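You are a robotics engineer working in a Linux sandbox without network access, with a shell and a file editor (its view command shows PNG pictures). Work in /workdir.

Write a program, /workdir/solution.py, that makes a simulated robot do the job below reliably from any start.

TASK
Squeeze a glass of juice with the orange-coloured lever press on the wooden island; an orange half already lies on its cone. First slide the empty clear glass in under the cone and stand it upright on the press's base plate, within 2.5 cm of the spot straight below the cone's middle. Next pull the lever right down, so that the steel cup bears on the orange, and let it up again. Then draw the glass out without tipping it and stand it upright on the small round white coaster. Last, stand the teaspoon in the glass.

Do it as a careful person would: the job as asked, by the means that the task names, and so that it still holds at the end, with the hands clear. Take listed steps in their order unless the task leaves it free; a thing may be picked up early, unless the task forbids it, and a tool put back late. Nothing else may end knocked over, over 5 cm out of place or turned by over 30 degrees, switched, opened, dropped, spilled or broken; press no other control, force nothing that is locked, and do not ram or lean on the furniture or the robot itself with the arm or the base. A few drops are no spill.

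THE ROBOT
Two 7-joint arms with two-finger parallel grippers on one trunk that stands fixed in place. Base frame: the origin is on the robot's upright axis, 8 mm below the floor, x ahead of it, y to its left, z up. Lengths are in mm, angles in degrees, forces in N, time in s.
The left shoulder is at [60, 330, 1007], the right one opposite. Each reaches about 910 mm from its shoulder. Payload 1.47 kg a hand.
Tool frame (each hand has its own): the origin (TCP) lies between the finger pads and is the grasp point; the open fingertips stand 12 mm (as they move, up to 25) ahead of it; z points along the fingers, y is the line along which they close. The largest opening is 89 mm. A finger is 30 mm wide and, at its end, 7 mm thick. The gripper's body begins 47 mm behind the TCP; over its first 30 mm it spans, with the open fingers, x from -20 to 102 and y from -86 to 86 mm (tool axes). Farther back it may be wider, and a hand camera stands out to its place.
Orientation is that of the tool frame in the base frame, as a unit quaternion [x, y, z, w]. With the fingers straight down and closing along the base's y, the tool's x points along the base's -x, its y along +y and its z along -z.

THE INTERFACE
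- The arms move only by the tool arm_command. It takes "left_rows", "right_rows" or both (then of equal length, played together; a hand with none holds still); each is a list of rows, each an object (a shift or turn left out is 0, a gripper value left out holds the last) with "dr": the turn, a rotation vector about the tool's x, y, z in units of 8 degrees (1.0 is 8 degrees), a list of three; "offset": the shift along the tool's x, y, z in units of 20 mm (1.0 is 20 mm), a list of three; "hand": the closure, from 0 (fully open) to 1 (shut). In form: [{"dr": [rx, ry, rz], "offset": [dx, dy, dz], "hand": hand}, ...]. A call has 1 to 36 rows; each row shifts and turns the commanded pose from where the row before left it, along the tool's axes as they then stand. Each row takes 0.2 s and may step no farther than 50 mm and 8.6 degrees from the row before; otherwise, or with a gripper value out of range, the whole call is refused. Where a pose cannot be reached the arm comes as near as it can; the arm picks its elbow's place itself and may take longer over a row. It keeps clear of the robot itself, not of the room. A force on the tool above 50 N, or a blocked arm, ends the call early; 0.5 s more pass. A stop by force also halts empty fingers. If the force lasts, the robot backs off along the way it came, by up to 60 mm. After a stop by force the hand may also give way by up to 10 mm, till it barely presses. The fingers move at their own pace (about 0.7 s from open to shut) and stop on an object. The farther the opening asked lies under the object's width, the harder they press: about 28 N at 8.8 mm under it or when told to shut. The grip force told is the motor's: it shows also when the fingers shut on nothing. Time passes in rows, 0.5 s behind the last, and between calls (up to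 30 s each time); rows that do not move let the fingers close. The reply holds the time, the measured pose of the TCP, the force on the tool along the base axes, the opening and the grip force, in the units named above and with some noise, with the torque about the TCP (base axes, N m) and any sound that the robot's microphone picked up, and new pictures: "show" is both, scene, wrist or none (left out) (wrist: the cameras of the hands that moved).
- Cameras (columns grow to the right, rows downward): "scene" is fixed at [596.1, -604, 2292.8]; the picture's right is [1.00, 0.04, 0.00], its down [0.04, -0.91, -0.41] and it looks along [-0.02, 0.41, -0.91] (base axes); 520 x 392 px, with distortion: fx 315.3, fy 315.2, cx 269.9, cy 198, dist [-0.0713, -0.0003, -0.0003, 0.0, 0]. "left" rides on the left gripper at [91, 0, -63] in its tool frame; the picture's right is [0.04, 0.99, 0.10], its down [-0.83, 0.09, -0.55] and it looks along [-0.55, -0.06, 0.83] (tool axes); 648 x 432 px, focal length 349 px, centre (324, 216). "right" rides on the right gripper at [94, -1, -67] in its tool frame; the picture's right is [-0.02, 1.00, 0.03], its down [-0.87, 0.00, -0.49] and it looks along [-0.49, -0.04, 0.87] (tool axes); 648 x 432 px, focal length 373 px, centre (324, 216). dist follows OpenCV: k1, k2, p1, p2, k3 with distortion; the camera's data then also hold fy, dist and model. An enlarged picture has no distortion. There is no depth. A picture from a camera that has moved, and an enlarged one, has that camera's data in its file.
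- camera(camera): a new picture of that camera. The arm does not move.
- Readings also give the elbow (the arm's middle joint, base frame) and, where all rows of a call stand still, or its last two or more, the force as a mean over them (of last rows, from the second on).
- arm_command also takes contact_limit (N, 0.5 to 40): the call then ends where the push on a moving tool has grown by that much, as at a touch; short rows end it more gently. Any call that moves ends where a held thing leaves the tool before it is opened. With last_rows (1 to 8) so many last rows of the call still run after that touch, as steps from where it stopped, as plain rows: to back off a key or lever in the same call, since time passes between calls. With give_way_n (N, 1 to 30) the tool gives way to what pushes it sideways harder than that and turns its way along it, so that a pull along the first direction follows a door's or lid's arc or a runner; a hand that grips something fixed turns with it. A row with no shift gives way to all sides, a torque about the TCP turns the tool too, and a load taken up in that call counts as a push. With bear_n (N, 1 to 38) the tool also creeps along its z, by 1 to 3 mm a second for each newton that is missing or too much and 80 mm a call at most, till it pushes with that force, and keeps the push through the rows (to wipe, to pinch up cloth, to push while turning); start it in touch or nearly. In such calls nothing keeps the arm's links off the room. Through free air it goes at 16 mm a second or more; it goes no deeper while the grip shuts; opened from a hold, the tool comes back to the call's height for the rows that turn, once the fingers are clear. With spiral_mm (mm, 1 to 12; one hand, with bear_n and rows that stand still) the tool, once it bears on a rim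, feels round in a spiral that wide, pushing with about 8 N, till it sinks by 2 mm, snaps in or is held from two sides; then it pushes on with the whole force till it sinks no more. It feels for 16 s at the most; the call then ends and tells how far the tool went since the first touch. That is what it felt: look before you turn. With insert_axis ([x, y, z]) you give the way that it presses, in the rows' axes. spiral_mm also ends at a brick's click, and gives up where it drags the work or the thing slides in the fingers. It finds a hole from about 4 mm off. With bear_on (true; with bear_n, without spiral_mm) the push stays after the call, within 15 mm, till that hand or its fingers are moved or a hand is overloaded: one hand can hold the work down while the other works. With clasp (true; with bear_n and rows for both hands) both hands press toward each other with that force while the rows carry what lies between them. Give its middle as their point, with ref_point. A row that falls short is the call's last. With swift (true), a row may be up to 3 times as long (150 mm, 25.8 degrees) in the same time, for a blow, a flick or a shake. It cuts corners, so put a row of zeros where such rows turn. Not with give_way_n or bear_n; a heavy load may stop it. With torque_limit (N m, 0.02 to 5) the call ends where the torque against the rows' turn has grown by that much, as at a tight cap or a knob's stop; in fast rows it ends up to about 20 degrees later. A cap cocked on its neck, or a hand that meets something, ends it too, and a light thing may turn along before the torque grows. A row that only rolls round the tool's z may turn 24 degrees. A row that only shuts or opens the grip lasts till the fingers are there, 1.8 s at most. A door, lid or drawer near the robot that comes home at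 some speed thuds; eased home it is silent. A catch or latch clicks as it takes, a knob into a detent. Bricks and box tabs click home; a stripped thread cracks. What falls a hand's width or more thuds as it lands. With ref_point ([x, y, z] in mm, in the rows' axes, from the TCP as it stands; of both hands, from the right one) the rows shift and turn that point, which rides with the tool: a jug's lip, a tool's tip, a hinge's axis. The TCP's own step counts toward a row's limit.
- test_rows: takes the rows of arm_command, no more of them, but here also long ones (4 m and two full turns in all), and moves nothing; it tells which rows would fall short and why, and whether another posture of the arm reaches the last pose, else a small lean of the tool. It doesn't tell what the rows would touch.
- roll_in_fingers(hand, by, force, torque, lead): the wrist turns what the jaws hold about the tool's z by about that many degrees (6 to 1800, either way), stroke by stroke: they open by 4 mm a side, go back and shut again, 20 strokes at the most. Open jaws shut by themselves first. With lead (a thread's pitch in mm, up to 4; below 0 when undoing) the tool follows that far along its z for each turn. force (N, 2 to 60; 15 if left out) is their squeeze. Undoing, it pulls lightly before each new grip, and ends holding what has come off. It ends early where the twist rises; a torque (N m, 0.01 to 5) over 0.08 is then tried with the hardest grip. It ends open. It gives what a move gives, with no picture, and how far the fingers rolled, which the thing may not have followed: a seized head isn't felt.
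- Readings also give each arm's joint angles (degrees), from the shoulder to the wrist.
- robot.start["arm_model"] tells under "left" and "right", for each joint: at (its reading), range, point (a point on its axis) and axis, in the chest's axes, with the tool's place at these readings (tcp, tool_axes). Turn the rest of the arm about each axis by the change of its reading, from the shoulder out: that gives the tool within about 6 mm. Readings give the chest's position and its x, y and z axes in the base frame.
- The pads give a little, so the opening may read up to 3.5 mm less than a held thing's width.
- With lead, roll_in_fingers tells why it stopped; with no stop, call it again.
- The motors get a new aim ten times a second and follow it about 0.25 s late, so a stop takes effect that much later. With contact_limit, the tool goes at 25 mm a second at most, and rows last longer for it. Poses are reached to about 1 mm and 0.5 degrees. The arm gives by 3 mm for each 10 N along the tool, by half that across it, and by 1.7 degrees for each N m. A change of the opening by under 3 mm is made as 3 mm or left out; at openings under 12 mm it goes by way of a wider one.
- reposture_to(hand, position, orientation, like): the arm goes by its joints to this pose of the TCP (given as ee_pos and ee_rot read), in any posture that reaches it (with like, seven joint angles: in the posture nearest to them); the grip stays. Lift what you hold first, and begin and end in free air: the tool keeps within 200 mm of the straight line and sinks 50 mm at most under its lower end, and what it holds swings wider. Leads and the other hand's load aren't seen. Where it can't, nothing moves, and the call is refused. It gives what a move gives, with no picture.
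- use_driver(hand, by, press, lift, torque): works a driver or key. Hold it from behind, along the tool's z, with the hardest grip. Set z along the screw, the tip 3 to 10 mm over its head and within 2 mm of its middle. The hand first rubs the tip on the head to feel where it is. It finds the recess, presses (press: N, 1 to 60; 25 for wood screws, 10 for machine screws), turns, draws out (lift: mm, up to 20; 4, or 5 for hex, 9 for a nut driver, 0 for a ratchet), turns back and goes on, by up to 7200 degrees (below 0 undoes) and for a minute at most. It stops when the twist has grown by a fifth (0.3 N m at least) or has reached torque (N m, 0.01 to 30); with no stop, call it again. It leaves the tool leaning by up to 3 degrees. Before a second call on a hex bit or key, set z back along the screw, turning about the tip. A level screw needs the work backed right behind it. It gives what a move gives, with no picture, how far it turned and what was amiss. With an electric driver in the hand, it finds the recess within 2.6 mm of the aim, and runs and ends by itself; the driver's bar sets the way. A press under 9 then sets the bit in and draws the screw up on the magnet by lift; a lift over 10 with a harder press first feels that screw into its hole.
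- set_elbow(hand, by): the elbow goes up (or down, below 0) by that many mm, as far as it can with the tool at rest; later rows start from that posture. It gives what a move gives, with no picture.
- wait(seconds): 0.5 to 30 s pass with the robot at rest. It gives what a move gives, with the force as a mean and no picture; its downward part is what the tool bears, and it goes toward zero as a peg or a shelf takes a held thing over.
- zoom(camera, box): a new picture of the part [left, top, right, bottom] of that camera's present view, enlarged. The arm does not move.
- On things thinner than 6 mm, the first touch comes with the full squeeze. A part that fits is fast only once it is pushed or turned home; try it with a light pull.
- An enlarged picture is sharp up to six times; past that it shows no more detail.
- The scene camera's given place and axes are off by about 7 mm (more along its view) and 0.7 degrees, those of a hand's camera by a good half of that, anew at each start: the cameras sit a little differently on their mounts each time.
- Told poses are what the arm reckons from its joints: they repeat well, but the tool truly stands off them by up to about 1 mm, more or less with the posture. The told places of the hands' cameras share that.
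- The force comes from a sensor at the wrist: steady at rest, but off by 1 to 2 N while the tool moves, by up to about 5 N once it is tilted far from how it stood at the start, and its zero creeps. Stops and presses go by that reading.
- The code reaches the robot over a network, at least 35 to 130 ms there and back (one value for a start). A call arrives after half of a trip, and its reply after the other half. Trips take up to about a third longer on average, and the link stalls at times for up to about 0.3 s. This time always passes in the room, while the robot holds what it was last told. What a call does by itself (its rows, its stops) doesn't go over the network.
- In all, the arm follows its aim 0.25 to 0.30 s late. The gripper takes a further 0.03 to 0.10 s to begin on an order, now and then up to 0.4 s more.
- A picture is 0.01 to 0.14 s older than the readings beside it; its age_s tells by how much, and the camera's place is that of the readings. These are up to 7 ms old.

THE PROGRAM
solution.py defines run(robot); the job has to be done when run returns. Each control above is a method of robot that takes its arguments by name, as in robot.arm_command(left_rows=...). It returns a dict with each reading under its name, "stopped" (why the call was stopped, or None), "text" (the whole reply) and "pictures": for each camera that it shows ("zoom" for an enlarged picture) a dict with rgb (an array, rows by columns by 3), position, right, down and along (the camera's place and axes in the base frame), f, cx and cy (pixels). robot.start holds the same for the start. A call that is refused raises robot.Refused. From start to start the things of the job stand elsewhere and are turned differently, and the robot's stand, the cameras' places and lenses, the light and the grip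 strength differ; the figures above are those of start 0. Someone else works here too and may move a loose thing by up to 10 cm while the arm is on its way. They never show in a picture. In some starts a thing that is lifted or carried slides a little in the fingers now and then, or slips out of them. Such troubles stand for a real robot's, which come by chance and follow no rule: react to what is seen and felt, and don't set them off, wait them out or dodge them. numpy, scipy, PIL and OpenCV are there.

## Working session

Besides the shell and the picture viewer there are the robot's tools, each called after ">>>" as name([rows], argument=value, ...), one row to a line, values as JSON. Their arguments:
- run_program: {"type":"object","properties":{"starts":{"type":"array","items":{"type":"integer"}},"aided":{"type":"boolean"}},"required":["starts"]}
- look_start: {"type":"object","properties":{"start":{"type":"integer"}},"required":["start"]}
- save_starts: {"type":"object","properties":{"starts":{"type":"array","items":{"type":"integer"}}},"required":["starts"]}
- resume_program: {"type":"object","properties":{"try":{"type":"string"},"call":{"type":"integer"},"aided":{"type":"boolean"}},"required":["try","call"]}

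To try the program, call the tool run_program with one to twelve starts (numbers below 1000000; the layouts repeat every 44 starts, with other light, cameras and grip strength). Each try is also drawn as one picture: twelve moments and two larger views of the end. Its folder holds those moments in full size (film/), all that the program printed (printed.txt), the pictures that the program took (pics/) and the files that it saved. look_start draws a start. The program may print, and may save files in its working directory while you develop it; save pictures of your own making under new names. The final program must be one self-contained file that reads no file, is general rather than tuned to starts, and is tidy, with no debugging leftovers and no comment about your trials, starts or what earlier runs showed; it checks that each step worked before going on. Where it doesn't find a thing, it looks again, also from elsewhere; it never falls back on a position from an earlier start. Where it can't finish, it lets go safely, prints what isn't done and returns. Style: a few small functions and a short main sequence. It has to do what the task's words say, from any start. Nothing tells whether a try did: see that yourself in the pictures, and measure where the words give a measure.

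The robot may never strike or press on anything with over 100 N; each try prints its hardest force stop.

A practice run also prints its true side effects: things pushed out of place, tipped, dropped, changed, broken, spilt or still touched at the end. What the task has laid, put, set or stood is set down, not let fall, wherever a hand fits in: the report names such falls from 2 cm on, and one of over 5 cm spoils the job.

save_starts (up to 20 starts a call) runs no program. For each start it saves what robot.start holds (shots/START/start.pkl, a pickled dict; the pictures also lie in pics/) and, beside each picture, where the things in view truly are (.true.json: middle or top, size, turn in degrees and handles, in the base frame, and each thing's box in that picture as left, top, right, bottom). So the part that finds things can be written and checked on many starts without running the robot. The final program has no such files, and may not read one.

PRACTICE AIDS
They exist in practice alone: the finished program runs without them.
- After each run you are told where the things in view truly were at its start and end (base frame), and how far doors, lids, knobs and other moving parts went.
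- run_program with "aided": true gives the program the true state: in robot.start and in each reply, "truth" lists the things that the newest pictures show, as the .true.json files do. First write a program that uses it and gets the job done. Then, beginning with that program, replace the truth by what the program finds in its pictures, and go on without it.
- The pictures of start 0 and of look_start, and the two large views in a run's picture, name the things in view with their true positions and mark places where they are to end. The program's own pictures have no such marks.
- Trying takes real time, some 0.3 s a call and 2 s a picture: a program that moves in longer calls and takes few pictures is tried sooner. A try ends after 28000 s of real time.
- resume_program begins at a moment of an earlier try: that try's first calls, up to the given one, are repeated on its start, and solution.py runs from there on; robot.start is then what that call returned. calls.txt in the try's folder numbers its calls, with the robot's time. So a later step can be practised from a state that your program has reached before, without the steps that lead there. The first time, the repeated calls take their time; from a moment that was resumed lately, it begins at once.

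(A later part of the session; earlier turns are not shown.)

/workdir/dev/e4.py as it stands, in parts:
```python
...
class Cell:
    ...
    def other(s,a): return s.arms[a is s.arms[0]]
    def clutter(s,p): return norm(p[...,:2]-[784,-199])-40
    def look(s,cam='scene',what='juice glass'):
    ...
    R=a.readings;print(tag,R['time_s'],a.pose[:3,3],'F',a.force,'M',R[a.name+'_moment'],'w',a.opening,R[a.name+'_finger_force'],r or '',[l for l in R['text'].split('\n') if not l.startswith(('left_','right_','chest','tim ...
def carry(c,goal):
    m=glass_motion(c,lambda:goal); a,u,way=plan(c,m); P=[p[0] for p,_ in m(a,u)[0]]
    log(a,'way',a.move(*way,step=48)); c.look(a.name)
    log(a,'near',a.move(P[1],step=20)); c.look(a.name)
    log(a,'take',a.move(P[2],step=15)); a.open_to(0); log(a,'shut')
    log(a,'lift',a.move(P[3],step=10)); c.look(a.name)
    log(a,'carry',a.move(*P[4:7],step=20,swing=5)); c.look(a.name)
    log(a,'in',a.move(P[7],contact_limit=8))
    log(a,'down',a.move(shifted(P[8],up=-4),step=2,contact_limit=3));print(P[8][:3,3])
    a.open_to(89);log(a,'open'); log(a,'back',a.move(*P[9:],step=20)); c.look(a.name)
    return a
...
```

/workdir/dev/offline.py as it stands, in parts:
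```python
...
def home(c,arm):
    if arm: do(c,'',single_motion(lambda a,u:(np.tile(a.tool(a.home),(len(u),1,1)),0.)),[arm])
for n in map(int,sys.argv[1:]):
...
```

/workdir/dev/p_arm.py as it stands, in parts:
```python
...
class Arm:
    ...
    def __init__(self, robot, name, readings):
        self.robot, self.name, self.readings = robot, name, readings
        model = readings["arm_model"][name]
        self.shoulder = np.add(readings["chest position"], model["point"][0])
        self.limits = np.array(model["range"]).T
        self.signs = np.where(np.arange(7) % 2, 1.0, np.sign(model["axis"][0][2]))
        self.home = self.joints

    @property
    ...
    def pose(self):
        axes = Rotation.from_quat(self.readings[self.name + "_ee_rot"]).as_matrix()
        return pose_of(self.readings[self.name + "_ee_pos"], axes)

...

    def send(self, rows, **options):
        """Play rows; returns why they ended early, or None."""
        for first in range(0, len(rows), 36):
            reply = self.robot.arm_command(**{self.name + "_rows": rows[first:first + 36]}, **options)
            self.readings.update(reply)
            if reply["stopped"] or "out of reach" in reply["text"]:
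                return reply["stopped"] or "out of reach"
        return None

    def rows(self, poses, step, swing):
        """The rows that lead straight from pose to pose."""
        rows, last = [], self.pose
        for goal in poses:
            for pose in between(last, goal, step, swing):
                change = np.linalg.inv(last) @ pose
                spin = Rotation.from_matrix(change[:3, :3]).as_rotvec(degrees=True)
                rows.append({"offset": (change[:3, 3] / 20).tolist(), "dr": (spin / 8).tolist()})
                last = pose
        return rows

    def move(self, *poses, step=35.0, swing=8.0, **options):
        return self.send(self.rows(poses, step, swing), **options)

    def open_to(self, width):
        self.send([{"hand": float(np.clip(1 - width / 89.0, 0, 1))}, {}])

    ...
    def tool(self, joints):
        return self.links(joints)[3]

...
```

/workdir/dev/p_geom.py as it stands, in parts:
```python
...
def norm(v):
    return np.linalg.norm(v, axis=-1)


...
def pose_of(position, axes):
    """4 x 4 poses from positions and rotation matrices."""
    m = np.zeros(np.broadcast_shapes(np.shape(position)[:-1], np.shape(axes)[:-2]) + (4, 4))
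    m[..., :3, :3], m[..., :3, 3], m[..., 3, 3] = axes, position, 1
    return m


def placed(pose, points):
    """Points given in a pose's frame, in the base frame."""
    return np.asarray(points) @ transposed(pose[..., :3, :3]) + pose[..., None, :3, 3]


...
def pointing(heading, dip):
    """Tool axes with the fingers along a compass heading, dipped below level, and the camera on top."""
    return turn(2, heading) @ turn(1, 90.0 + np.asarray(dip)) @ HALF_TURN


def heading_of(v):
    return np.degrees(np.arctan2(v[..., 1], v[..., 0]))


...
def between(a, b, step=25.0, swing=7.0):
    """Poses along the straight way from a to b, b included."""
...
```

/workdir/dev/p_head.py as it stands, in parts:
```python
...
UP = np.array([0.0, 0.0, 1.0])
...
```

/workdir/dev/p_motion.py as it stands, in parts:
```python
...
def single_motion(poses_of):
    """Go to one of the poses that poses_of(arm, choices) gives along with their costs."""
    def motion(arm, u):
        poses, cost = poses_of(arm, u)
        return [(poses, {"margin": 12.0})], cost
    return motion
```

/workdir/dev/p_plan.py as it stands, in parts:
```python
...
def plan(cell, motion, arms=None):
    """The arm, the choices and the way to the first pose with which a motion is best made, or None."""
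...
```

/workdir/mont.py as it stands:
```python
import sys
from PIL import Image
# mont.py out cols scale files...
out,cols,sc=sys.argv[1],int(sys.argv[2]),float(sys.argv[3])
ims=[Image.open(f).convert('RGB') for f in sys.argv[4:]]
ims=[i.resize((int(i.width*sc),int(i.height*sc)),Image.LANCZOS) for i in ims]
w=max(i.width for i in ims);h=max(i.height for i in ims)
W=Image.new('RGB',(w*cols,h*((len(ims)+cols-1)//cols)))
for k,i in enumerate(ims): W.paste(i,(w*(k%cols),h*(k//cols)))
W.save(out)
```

>>> run_program(starts=[0], aided=true)

```text
start 0: the program ran to its end; ended at 138 s after 93 calls; force stops 0; side effects: none; picture: runs/009_start0/film.png
truly, at the start (base frame, mm): juice glass middle [665.0, -199.0, 950.0], turned 23.0 degrees; citrus press cup stand top [618.0, 92.0, 926.0], turned 143.0 degrees; citrus press lever middle [696.0, 143.0, 1421.0], turned to -0.0 degrees (shut 0.0, open 85.0); coaster middle [728.0, -521.0, 910.0], turned -15.0 degrees; teaspoon middle [597.0, -607.0, 911.0], turned -90.0 degrees; juice glass top [665.0, -199.0, 916.0], turned 23.0 degrees; citrus press cup middle [622.0, 97.0, 1200.0], slid to 0.0 (shut 0.0, open 78.0); orange half middle [618.0, 92.0, 1098.0], turned 73.0 degrees; citrus press middle [630.0, 109.0, 1095.0], turned -37.0 degrees
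truly, at the end (base frame, mm): juice glass middle [729.0, -521.0, 956.0], turned 18.0 degrees; citrus press cup stand top [618.0, 92.0, 926.0], turned 143.0 degrees; citrus press lever middle [696.0, 143.0, 1421.0], turned to -0.0 degrees (shut 0.0, open 85.0); coaster middle [728.0, -521.0, 910.0], turned -15.0 degrees; teaspoon middle [741.0, -506.0, 978.0], turned -130.0 degrees; juice glass top [729.0, -521.0, 922.0], turned 18.0 degrees; citrus press cup middle [622.0, 97.0, 1200.0], slid to 0.0 (shut 0.0, open 78.0); kitchen scale tare button middle [868.0, -656.0, 927.0], slid to -0.0 (shut 0.0, open 2.0); prep bowl middle [803.0, -801.0, 943.0], turned 90.0 degrees; kitchen scale middle [955.0, -602.0, 917.0], turned -90.0 degrees; orange half middle [618.0, 92.0, 1094.0], turned 73.0 degrees; utensil drawer middle [547.0, -815.0, 752.0], slid to 64.9 (shut 0.0, open 360.0)
truly, parts that move: citrus press lever turns from 0 (shut) to 85 (open) degrees: -0 at the start, -0 to 85 on the way, -0 at the end; citrus press cup slides from 0 (shut) to 78 (open) mm: 0 at the start, 0 to 77 on the way, 0 at the end; spice drawer slides from 0 (shut) to 360 (open) mm: 26.7 at the start, 26.7 to 26.7 on the way, 26.7 at the end; cutlery drawer slides from 0 (shut) to 360 (open) mm: 0 at the start, 0 to 0 on the way, 0 at the end; utensil drawer slides from 0 (shut) to 360 (open) mm: 64.9 at the start, 64.9 to 64.9 on the way, 64.9 at the end; kitchen scale tare button slides from 0 (shut) to 2 (open) mm: -0 at the start, -0 to -0 on the way, -0 at the end
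 0.3  0.3  0.1  0.6 -0.5 -0.8]]
way 114.9 [ 596.7 -559.2 1020.7] F [-0.1 -0.7  0. ] M [0.08, -0.01, -0.02] w 88.8 0.1  
   TRUE {'name': 'teaspoon', 'centre': [597.0, -607.0, 911.0], 'size': [118.0, 22.0, 8.0], 'yaw': -90.0, 'tilt': 2, 'foot_top_z': [905.0, 916.0]}
take 118.0 [ 596.7 -558.7  939.8] F [ 0.3 -0.1  0.3] M [0.02, 0.04, 0.0] w 36.0 0.1  
touch 120.0 [ 596.8 -559.2  933. ] F [-0.5 -0.3  0.6] M [0.03, -0.03, -0.01] w 36.0 0.1 stopped in row 7 (right hand): the force on the tool changed by as much as was asked; the commanded pose now lies on the row's line, as far along as the tool got ["stopped in row 7 (right hand): the force on the tool changed by as much as was asked; the commanded pose now lies on the row's line, as far along as the tool got"]
[ 597.  -558.4  931.8]
up 120.8 [ 596.6 -558.9  935.7] F [-0.1 -0.5 -0.1] M [0.08, -0.02, -0.01] w 36.0 0.1  
shut 122.2 [ 596.6 -558.8  936. ] F [ 0.4 -0.2  0.8] M [0.05, 0.01, 0.0] w 12.8 27.7  
   TRUE {'name': 'teaspoon', 'centre': [597.0, -607.0, 911.0], 'size': [118.0, 22.0, 8.0], 'yaw': -90.0, 'tilt': 2, 'foot_top_z': [905.0, 916.0]}
lift 124.5 [ 596.3 -559.  1081.3] F [ 0.4 -0.6 -0.3] M [0.08, 0.06, 0.02] w 12.8 28.1  
   TRUE {'name': 'teaspoon', 'centre': [597.0, -607.0, 1056.0], 'size': [118.0, 22.0, 8.0], 'yaw': -89.0, 'tilt': 1, 'foot_top_z': [1051.0, 1061.0]}
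over 127.9 [ 722.8 -528.8 1137.7] F [-0.1 -0.2  0.7] M [-0.14, 0.08, -0.01] w 12.8 28.2  
   TRUE {'name': 'teaspoon', 'centre': [735.0, -515.0, 1086.0], 'size': [118.0, 22.0, 8.0], 'yaw': -127.0, 'tilt': 80, 'foot_top_z': [1028.0, 1145.0]}
down 134.4 [ 724.3 -526.6 1031.2] F [ 0.1 -0.1  1.1] M [-0.07, 0.05, 0.01] w 12.8 28.2 stopped in row 28 (right hand): the force on the tool changed by as much as was asked; the commanded pose now lies on the row's line, as far along as the tool got ["stopped in row 28 (right hand): the force on the tool changed by as much as was asked; the commanded pose now lies on the row's line, as far along as the tool got"]
[ 723.3 -527.7 1031. ]
   TRUE {'name': 'teaspoon', 'centre': [736.0, -513.0, 980.0], 'size': [118.0, 22.0, 8.0], 'yaw': -129.0, 'tilt': 79, 'foot_top_z': [922.0, 1038.0]}
open 135.7 [ 724.3 -526.6 1031.2] F [-0.1 -0.2  0.8] M [-0.12, 0.08, -0.02] w 29.6 0.0  
back 137.9 [ 651.7 -611.  1109.7] F [0.3 0.  0.7] M [-0.1, 0.06, 0.01] w 29.6 0.1  
   TRUE {'name': 'teaspoon', 'centre': [741.0, -506.0, 978.0], 'size': [118.0, 22.0, 8.0], 'yaw': -130.0, 'tilt': 69, 'foot_top_z': [922.0, 1034.0]}
```

```bash
cd /workdir && head -70 runs/009_start0/printed.txt | sed "s/'name': //; s/'size'.*'tilt'/tilt/; s/stopped in row \([0-9]*\).*/STOP \1/; s/'handles.*'now'/now/" | cut -c1-150
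```

```text
way 6.3 [ 615.5 -323.6 1032.5] F [-0.1 -0.2  1. ] M [-0.14, 0.07, -0.03] w 88.8 0.0  
   TRUE {'juice glass', 'centre': [665.0, -199.0, 950.0], tilt: 0, 'foot_top_z': [908.0, 992.0]}
near 7.9 [ 635.6 -272.5  975. ] F [-0.2  0.3  1.1] M [-0.16, 0.06, -0.08] w 88.8 0.1  
   TRUE {'juice glass', 'centre': [665.0, -199.0, 950.0], tilt: 0, 'foot_top_z': [908.0, 992.0]}
take 9.7 [ 664.7 -202.9  967.1] F [-0.2 -0.1  0.9] M [-0.12, 0.06, -0.06] w 88.8 0.0  
shut 11.2 [ 664.  -202.3  966.8] F [-0.9  0.1  3.6] M [-0.17, 0.01, -0.05] w 62.0 27.7  
lift 12.4 [ 663.4 -202.7  992.7] F [-0.5  0.1 -0.7] M [-0.13, 0.05, -0.1] w 62.0 28.0  
   TRUE {'juice glass', 'centre': [665.0, -199.0, 976.0], tilt: 0, 'foot_top_z': [933.0, 1018.0]}
carry 15.4 [609.8   2.7 996.7] F [ 0.   0.  -0.4] M [-0.17, 0.04, -0.04] w 62.0 27.4  
   TRUE {'juice glass', 'centre': [610.0, 7.0, 980.0], tilt: 0, 'foot_top_z': [937.0, 1022.0]}
in 19.4 [617.2  83.1 993.4] F [-0.3  0.  -0.4] M [-0.16, 0.03, -0.08] w 62.0 27.3  
down 21.4 [616.9  83.7 985. ] F [0.  0.2 1.4] M [-0.2, 0.06, -0.07] w 62.0 28.0 STOP 7
[617.1  83.  984.2]
open 22.8 [616.9  83.7 985. ] F [0.1 0.1 1.2] M [-0.18, 0.03, -0.02] w 88.8 0.1  
back 25.2 [ 605.3  -46.8 1051.5] F [-0.1 -0.1  1.1] M [-0.15, 0.03, -0.05] w 88.8 0.1  
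   TRUE {'juice glass', 'centre': [618.0, 87.0, 968.0], tilt: 0, 'foot_top_z': [926.0, 1010.0]}
way 31.4 [ 659.7  217.1 1455. ] F [-0.5  0.1  0.7] M [0.07, 0.07, 0.06] w 88.8 0.0  
   TRUE {'citrus press lever', 'centre': [696.0, 143.0, 1421.0], now: -0.0, 'shut_open': [0.0, 85.0]}
take 33.9 [ 691.4  136.  1475.8] F [-0.2  0.3  0.5] M [0.07, 0.06, 0.01] w 88.8 0.1  
shut 35.6 [ 691.2  136.  1475.9] F [-2.5  0.6  0.5] M [0.05, 0.27, 0.13] w 27.6 27.8  
   TRUE {'citrus press lever', 'centre': [696.0, 143.0, 1421.0], now: -0.0, 'shut_open': [0.0, 85.0]}
10 F lever [-1.7  2.2 -0.4] err [ 0.4  1.4 -1.3] M [-0.11, 0.08, -0.14] 27.6 None
20 F lever [-0.6  3.3 -1.3] err [ 0.5 -0.6 -1.4] M [-0.07, 0.37, -0.01] 27.6 None
30 F lever [ 2.6  4.  -3. ] err [ 0.5  0.8 -1.1] M [-0.05, 0.17, -0.13] 27.6 None
40 F lever [ 6.   3.5 -3.6] err [ 0.6  0.9 -1.2] M [-0.13, 0.21, 0.03] 27.6 None
   TRUE 39.9 36.1 [630.0, 109.0, 1095.0] {'orange half', 'centre': [618.0, 92.0, 1098.0], tilt: 0, 'foot_top_z': [1080.0, 1116.0]}
50 F lever [ 6.7  3.5 -5.3] err [ 0.6  0.6 -1.1] M [-0.2, 0.22, 0.08] 27.6 None
60 F lever [ 7.   3.  -6.9] err [ 0.6  1.3 -1. ] M [0.05, 0.46, 0.29] 27.6 None
70 F lever [ 9.7  2.3 -8. ] err [ 0.5  1.2 -0.8] M [-0.24, 0.35, 0.27] 27.6 None
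74 F lever [11.5  3.2 -7.7] err [ 0.2  0.5 -1. ] M [-0.24, 0.26, 0.44] 27.6 None
78 F lever [13.6 10.7 -9. ] err [ 0.2  6.8 -1. ] M [-0.64, 0.54, 0.35] 27.6 None
   TRUE 76.3 69.2 [630.0, 109.0, 1095.0] {'orange half', 'centre': [618.0, 93.0, 1097.0], tilt: 0, 'foot_top_z': [1079.0, 1115.0]}
81 F lever [17.3 20.5 -9.1] err [-0.3  7.6 -1.3] M [-0.78, 0.57, 0.47] 28.4 None
84 F lever [ 18.6  26.  -11.3] err [ 0.2  5.1 -0.7] M [-0.81, 0.55, 0.48] 28.0 None
87 F lever [ 20.1  34.4 -12.8] err [ 0.5  7.7 -0.9] M [-0.89, 0.57, 0.49] 28.0 None
   TRUE 85.0 77.0 [630.0, 108.0, 1095.0] {'orange half', 'centre': [618.0, 92.0, 1093.0], tilt: 0, 'foot_top_z': [1075.0, 1111.0]}
80 F lever [ 17.   16.7 -11.4] err [ -0.3 -16.5  -0.8] M [0.33, -0.36, 0.04] 27.6 None
70 F lever [ 9.6  7.2 -9.5] err [-0.5 -8.8 -0.3] M [0.52, -0.21, -0.8] 28.0 None
50 F lever [ 5.9  5.5 -5.4] err [-0.7 -4.   0.2] M [0.37, -0.34, -0.67] 28.0 None
30 F lever [ 4.3  4.  -2. ] err [-0.8 -2.6  0. ] M [0.12, -0.26, -0.36] 27.6 None
10 F lever [ 2.9  3.1 -0.3] err [-0.7 -1.2 -0.3] M [0.02, -0.34, -0.32] 27.6 None
0 F lever [4.6 2.5 2. ] err [-0.9 -0.1 -0.1] M [0.07, -0.23, 0.07] 27.6 None
way 88.5 [ 574.7  -40.2 1050.8] F [-0.1 -0.2  1. ] M [-0.14, 0.06, -0.01] w 88.8 0.0  
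   TRUE {'juice glass', 'centre': [617.0, 87.0, 968.0], tilt: 0, 'foot_top_z': [926.0, 1010.0]}
near 90.0 [591.6  12.6 992.5] F [ 0.  -0.3  0.6] M [-0.1, 0.04, -0.01] w 88.8 0.2  
   TRUE {'juice glass', 'centre': [617.0, 87.0, 968.0], tilt: 0, 'foot_top_z': [926.0, 1010.0]}
take 91.9 [616.5  83.  984.5] F [0.1 0.1 0.8] M [-0.12, 0.06, -0.03] w 88.8 0.1  
shut 93.9 [616.4  82.8 985. ] F [-0.2 -0.1  1. ] M [-0.14, 0.04, -0.08] w 62.0 27.8  
lift 94.7 [615.2  83.6 992.1] F [-0.1 -0.3 -0.7] M [-0.13, 0.06, -0.03] w 62.0 27.6  
   TRUE {'juice glass', 'centre': [617.0, 88.0, 975.0], tilt: 0, 'foot_top_z': [933.0, 1018.0]}
carry 102.2 [ 723.2 -524.6  993.2] F [ 0.2  0.2 -1. ] M [-0.1, 0.06, -0.02] w 62.0 27.8  
   TRUE {'juice glass', 'centre': [726.0, -521.0, 976.0], tilt: 0, 'foot_top_z': [934.0, 1019.0]}
in 103.0 [ 725.1 -524.4  993.1] F [-0.1 -0.1 -0.6] M [-0.15, 0.1, -0.03] w 62.0 28.0  
down 106.3 [ 725.4 -524.8  972.4] F [-0.2 -0.1  1.3] M [-0.12, 0.09, -0.05] w 62.0 28.2 STOP 13
[ 725.5 -524.1  971.7]
open 107.5 [ 725.4 -524.7  972.5] F [0.1 0.  1. ] M [-0.14, 0.1, -0.01] w 88.8 0.1  
back 110.0 [ 642.9 -624.1 1038.6] F [0.2 0.  0.9] M [-0.12, 0.08, 0.01] w 88.8 0.0  
   TRUE {'juice glass', 'centre': [729.0, -521.0, 956.0], tilt: 0, 'foot_top_z': [913.0, 998.0]}
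[[-0.7  0.5  0.3  0.3  0.1  0.6 -0.5 -0.8]]
way 114.9 [ 596.7 -559.2 1020.7] F [-0.1 -0.7  0. ] M [0.08, -0.01, -0.02] w 88.8 0.1  
   TRUE {'teaspoon', 'centre': [597.0, -607.0, 911.0], tilt: 2, 'foot_top_z': [905.0, 916.0]}
take 118.0 [ 596.7 -558.7  939.8] F [ 0.3 -0.1  0.3] M [0.02, 0.04, 0.0] w 36.0 0.1  
touch 120.0 [ 596.8 -559.2  933. ] F [-0.5 -0.3  0.6] M [0.03, -0.03, -0.01] w 36.0 0.1 STOP 7
[ 597.  -558.4  931.8]
up 120.8 [ 596.6 -558.9  935.7] F [-0.1 -0.5 -0.1] M [0.08, -0.02, -0.01] w 36.0 0.1  
shut 122.2 [ 596.6 -558.8  936. ] F [ 0.4 -0.2  0.8] M [0.05, 0.01, 0.0] w 12.8 27.7  
   TRUE {'teaspoon', 'centre': [597.0, -607.0, 911.0], tilt: 2, 'foot_top_z': [905.0, 916.0]}
lift 124.5 [ 596.3 -559.  1081.3] F [ 0.4 -0.6 -0.3] M [0.08, 0.06, 0.02] w 12.8 28.1  
   TRUE {'teaspoon', 'centre': [597.0, -607.0, 1056.0], tilt: 1, 'foot_top_z': [1051.0, 1061.0]}
over 127.9 [ 722.8 -528.8 1137.7] F [-0.1 -0.2  0.7] M [-0.14, 0.08, -0.01] w 12.8 28.2  
```

View /workdir/runs/009_start0/film.png

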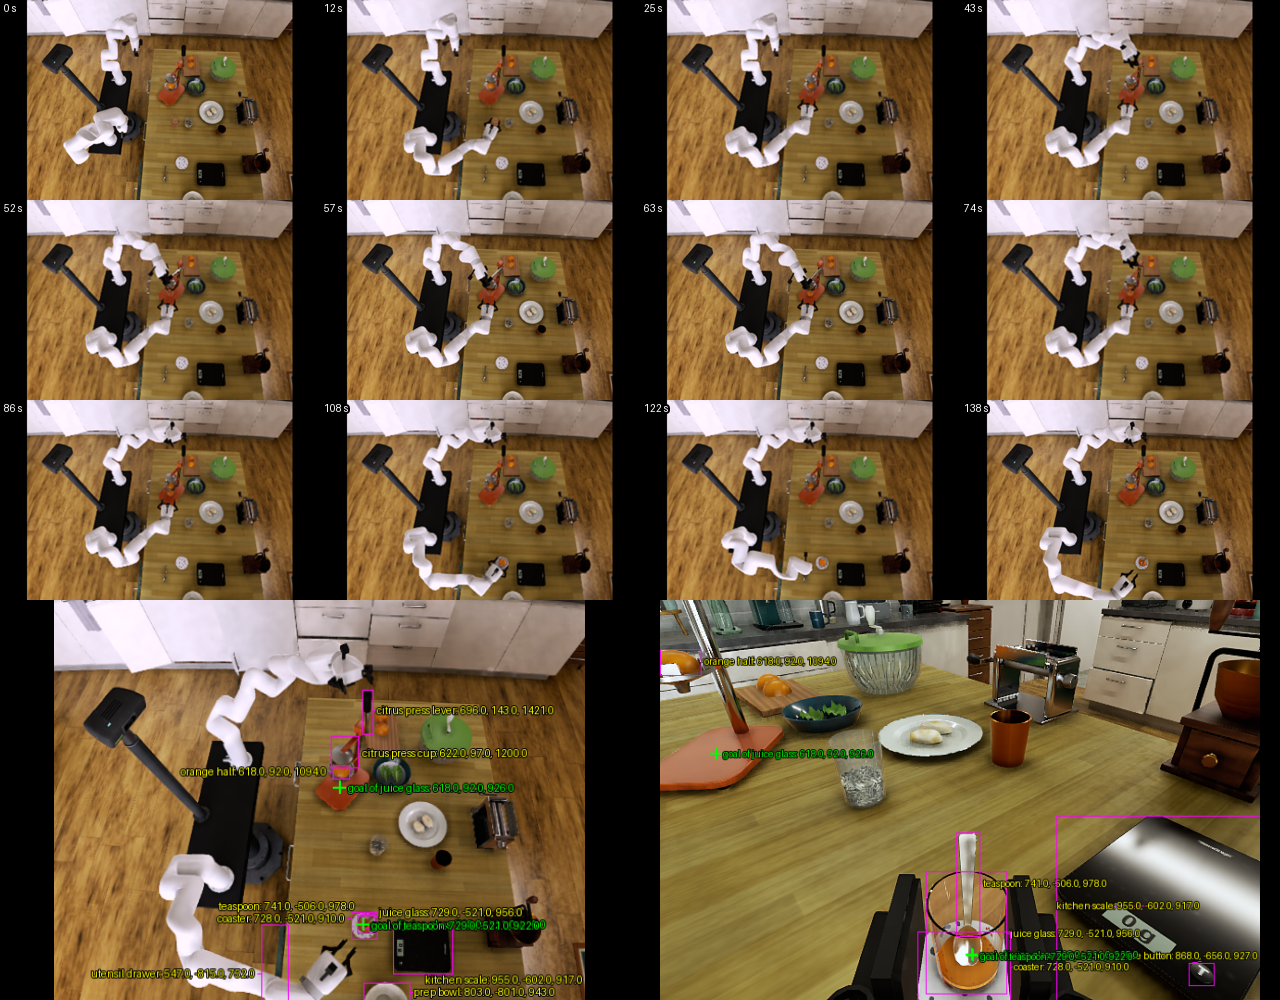

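```bash
cd /workdir
P=runs/009_start0/pics; F=$(ls $P/*_left.png $P/*_right.png | sort | grep -v 000_); echo $F | sed "s#$P/##g"; python3 mont.py /tmp/a.png 3 0.75 $(echo "$F" | sed -n '1,4p;6p;8p;11,15p;16p')
```

```text
003_right.png 005_right.png 010_right.png 012_right.png 019_right.png 022_left.png 025_left.png 077_right.png 079_right.png 084_right.png 087_right.png 093_right.png 097_right.png 103_right.png 105_right.png 107_right.png 110_right.png 113_right.png
```

View /tmp/a.png

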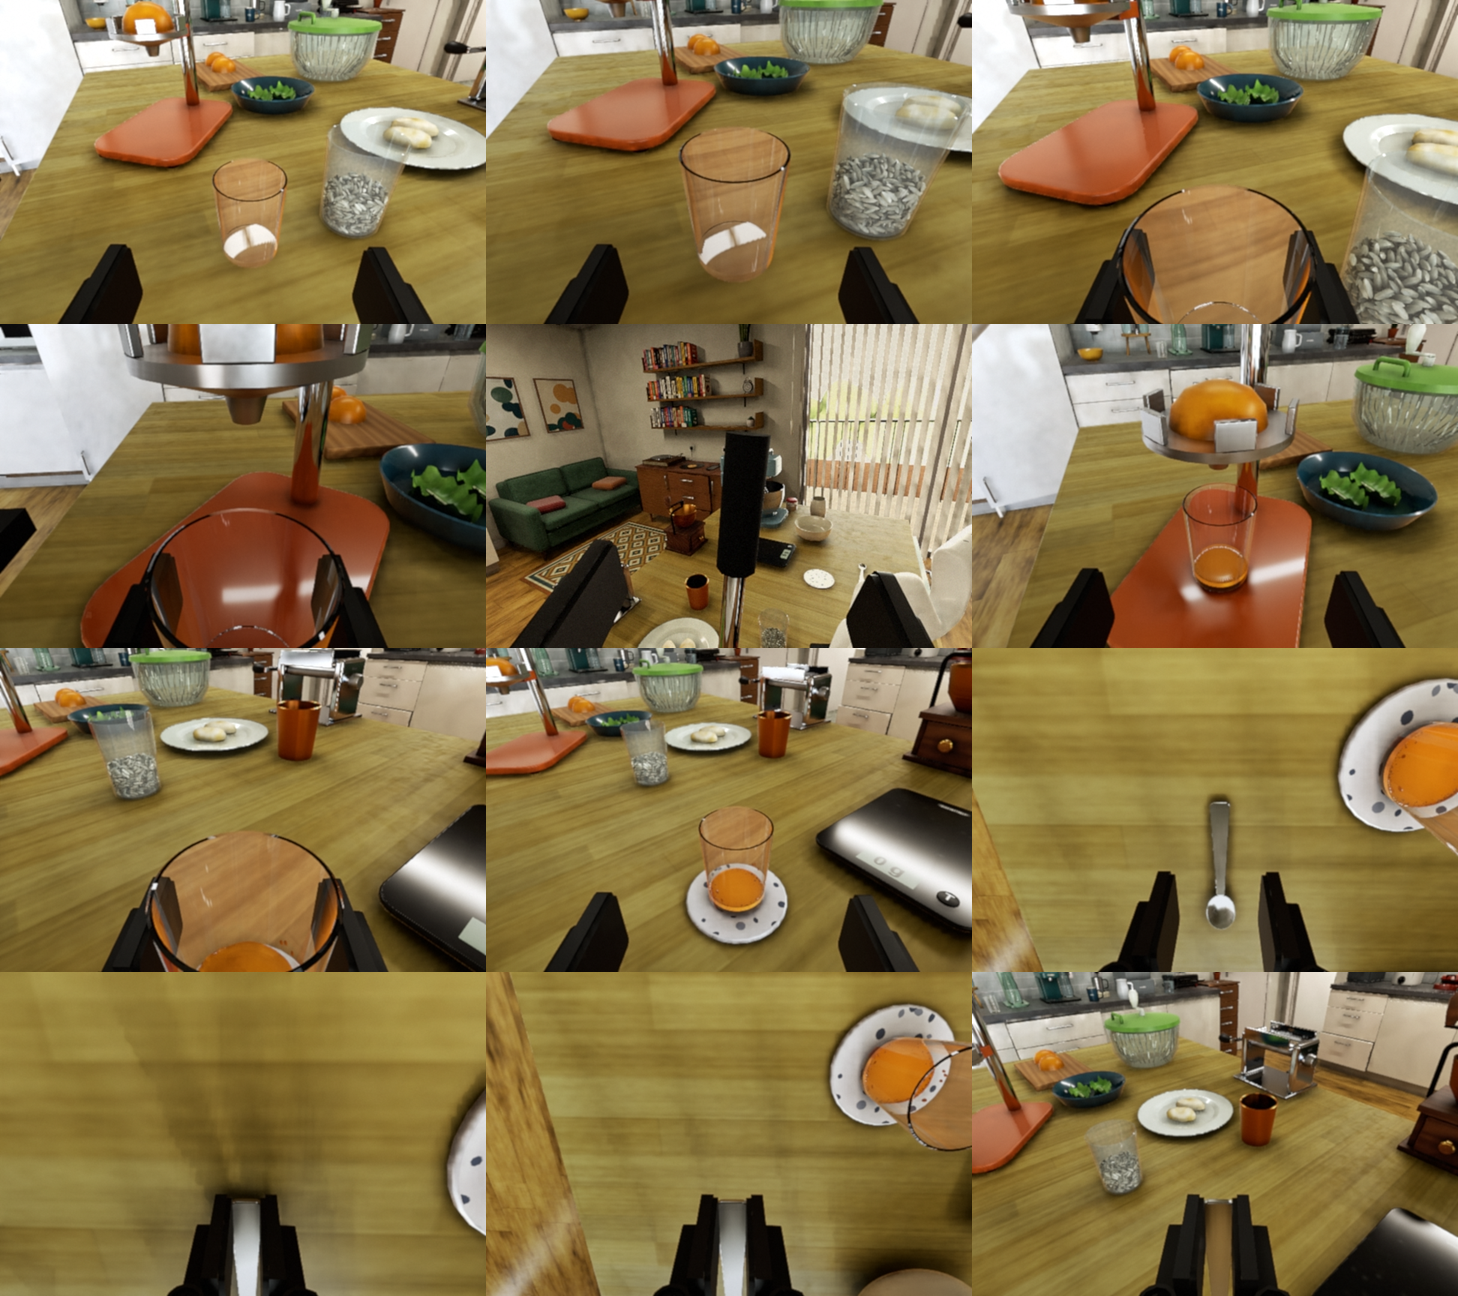

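```bash
cd /workdir && python3 - <<'E'
s=open('dev/p_arm.py').read()
a=s.index('    def send(');b=s.index('    def open_to')
s=s[:a]+'''    def send(self, rows, **options):
        """Play rows; returns why they ended early, or None."""
        reply = self.robot.arm_command(**{self.name + "_rows": rows}, **options)
        self.readings.update(reply)
        return reply["stopped"] or ("out of reach" if "out of reach" in reply["text"] else None)

    def move(self, *goals, step=35.0, swing=8.0, **options):
        """Go straight from pose to pose, in rows of this size; returns why the arm stopped early, or None."""
        path = [self.aim]
        for goal in goals:
            path += between(path[-1], goal, step, swing)
        for first in range(0, len(path) - 1, 36):
            part = np.array(path[first:first + 37])
            changes = np.linalg.inv(part[:-1]) @ part[1:]
            spins = Rotation.from_matrix(changes[:, :3, :3]).as_rotvec(degrees=True)
            stop = self.send([{"offset": (change[:3, 3] / 20).tolist(), "dr": (spin / 8).tolist()}
                              for change, spin in zip(changes, spins)], **options)
            self.aim = part[-1]
            if stop:
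                turned = np.abs(self.aim - self.pose)[:3, :3].max() > 0.015
                self.aim = self.pose if turned else pose_of(self.pose[:3, 3], self.aim[:3, :3])
                return stop
        return None

'''+s[b:]
s=s.replace("        self.home = self.joints\n","        self.home, self.aim = self.pose, self.pose\n")
open('dev/p_arm.py','w').write(s)
s=open('dev/offline.py').read().replace("a.tool(a.home)","a.home");open('dev/offline.py','w').write(s)
s=open('dev/e4.py').read()
s=s[:s.index('def carry')].replace("return norm(p[...,:2]-[784,-199])-40","return np.zeros(p.shape[:-1])")
s+='''
def view(c,target,dist,elev,azc=None,azr=180):
    def poses(arm,u):
        az=(heading_of(target-arm.shoulder) if azc is None else azc)+azr*u[:,0]
        el=elev[0]+elev[1]*u[:,1]
        ax=pointing(az,el-30)
        cam=target-dist*pointing(az,el)[...,2]
        return pose_of(cam-ax@[90,0,-65],ax),u[:,1]**2
    m=single_motion(poses); r=plan(c,m)
    if r is None: print('noview');return
    a,u,way=r; r=a.move(*way,step=48)
    c.robot.camera(camera=a.name)
    d=np.linalg.inv(a.aim)@a.pose
    print(a.name[0],r or '',d[:3,3],Rotation.from_matrix(d[:3,:3]).as_rotvec(degrees=True),end=';')
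def run(robot):
    c=Cell(robot)
    for j in range(3):
        for i in range(3):
            robot.zoom(camera='scene',box=[i*170,j*128,i*170+180,j*128+136])
    yaw=heading_of(c.press[:3,0])
    view(c,c.press[:3,3]+40*UP,380,(45,12),yaw+45,70)
    view(c,c.coaster,280,(65,20))
    view(c,placed(c.spoon,[[60,0,0]])[0],240,(65,20))
    view(c,c.glass+85*UP,240,(50,20))
'''
open('dev/e5.py','w').write(s)
E
cat dev/p_head.py dev/p_geom.py dev/p_arm.py dev/p_plan.py dev/p_motion.py dev/e5.py > solution.py
```

```text
(no output)
```

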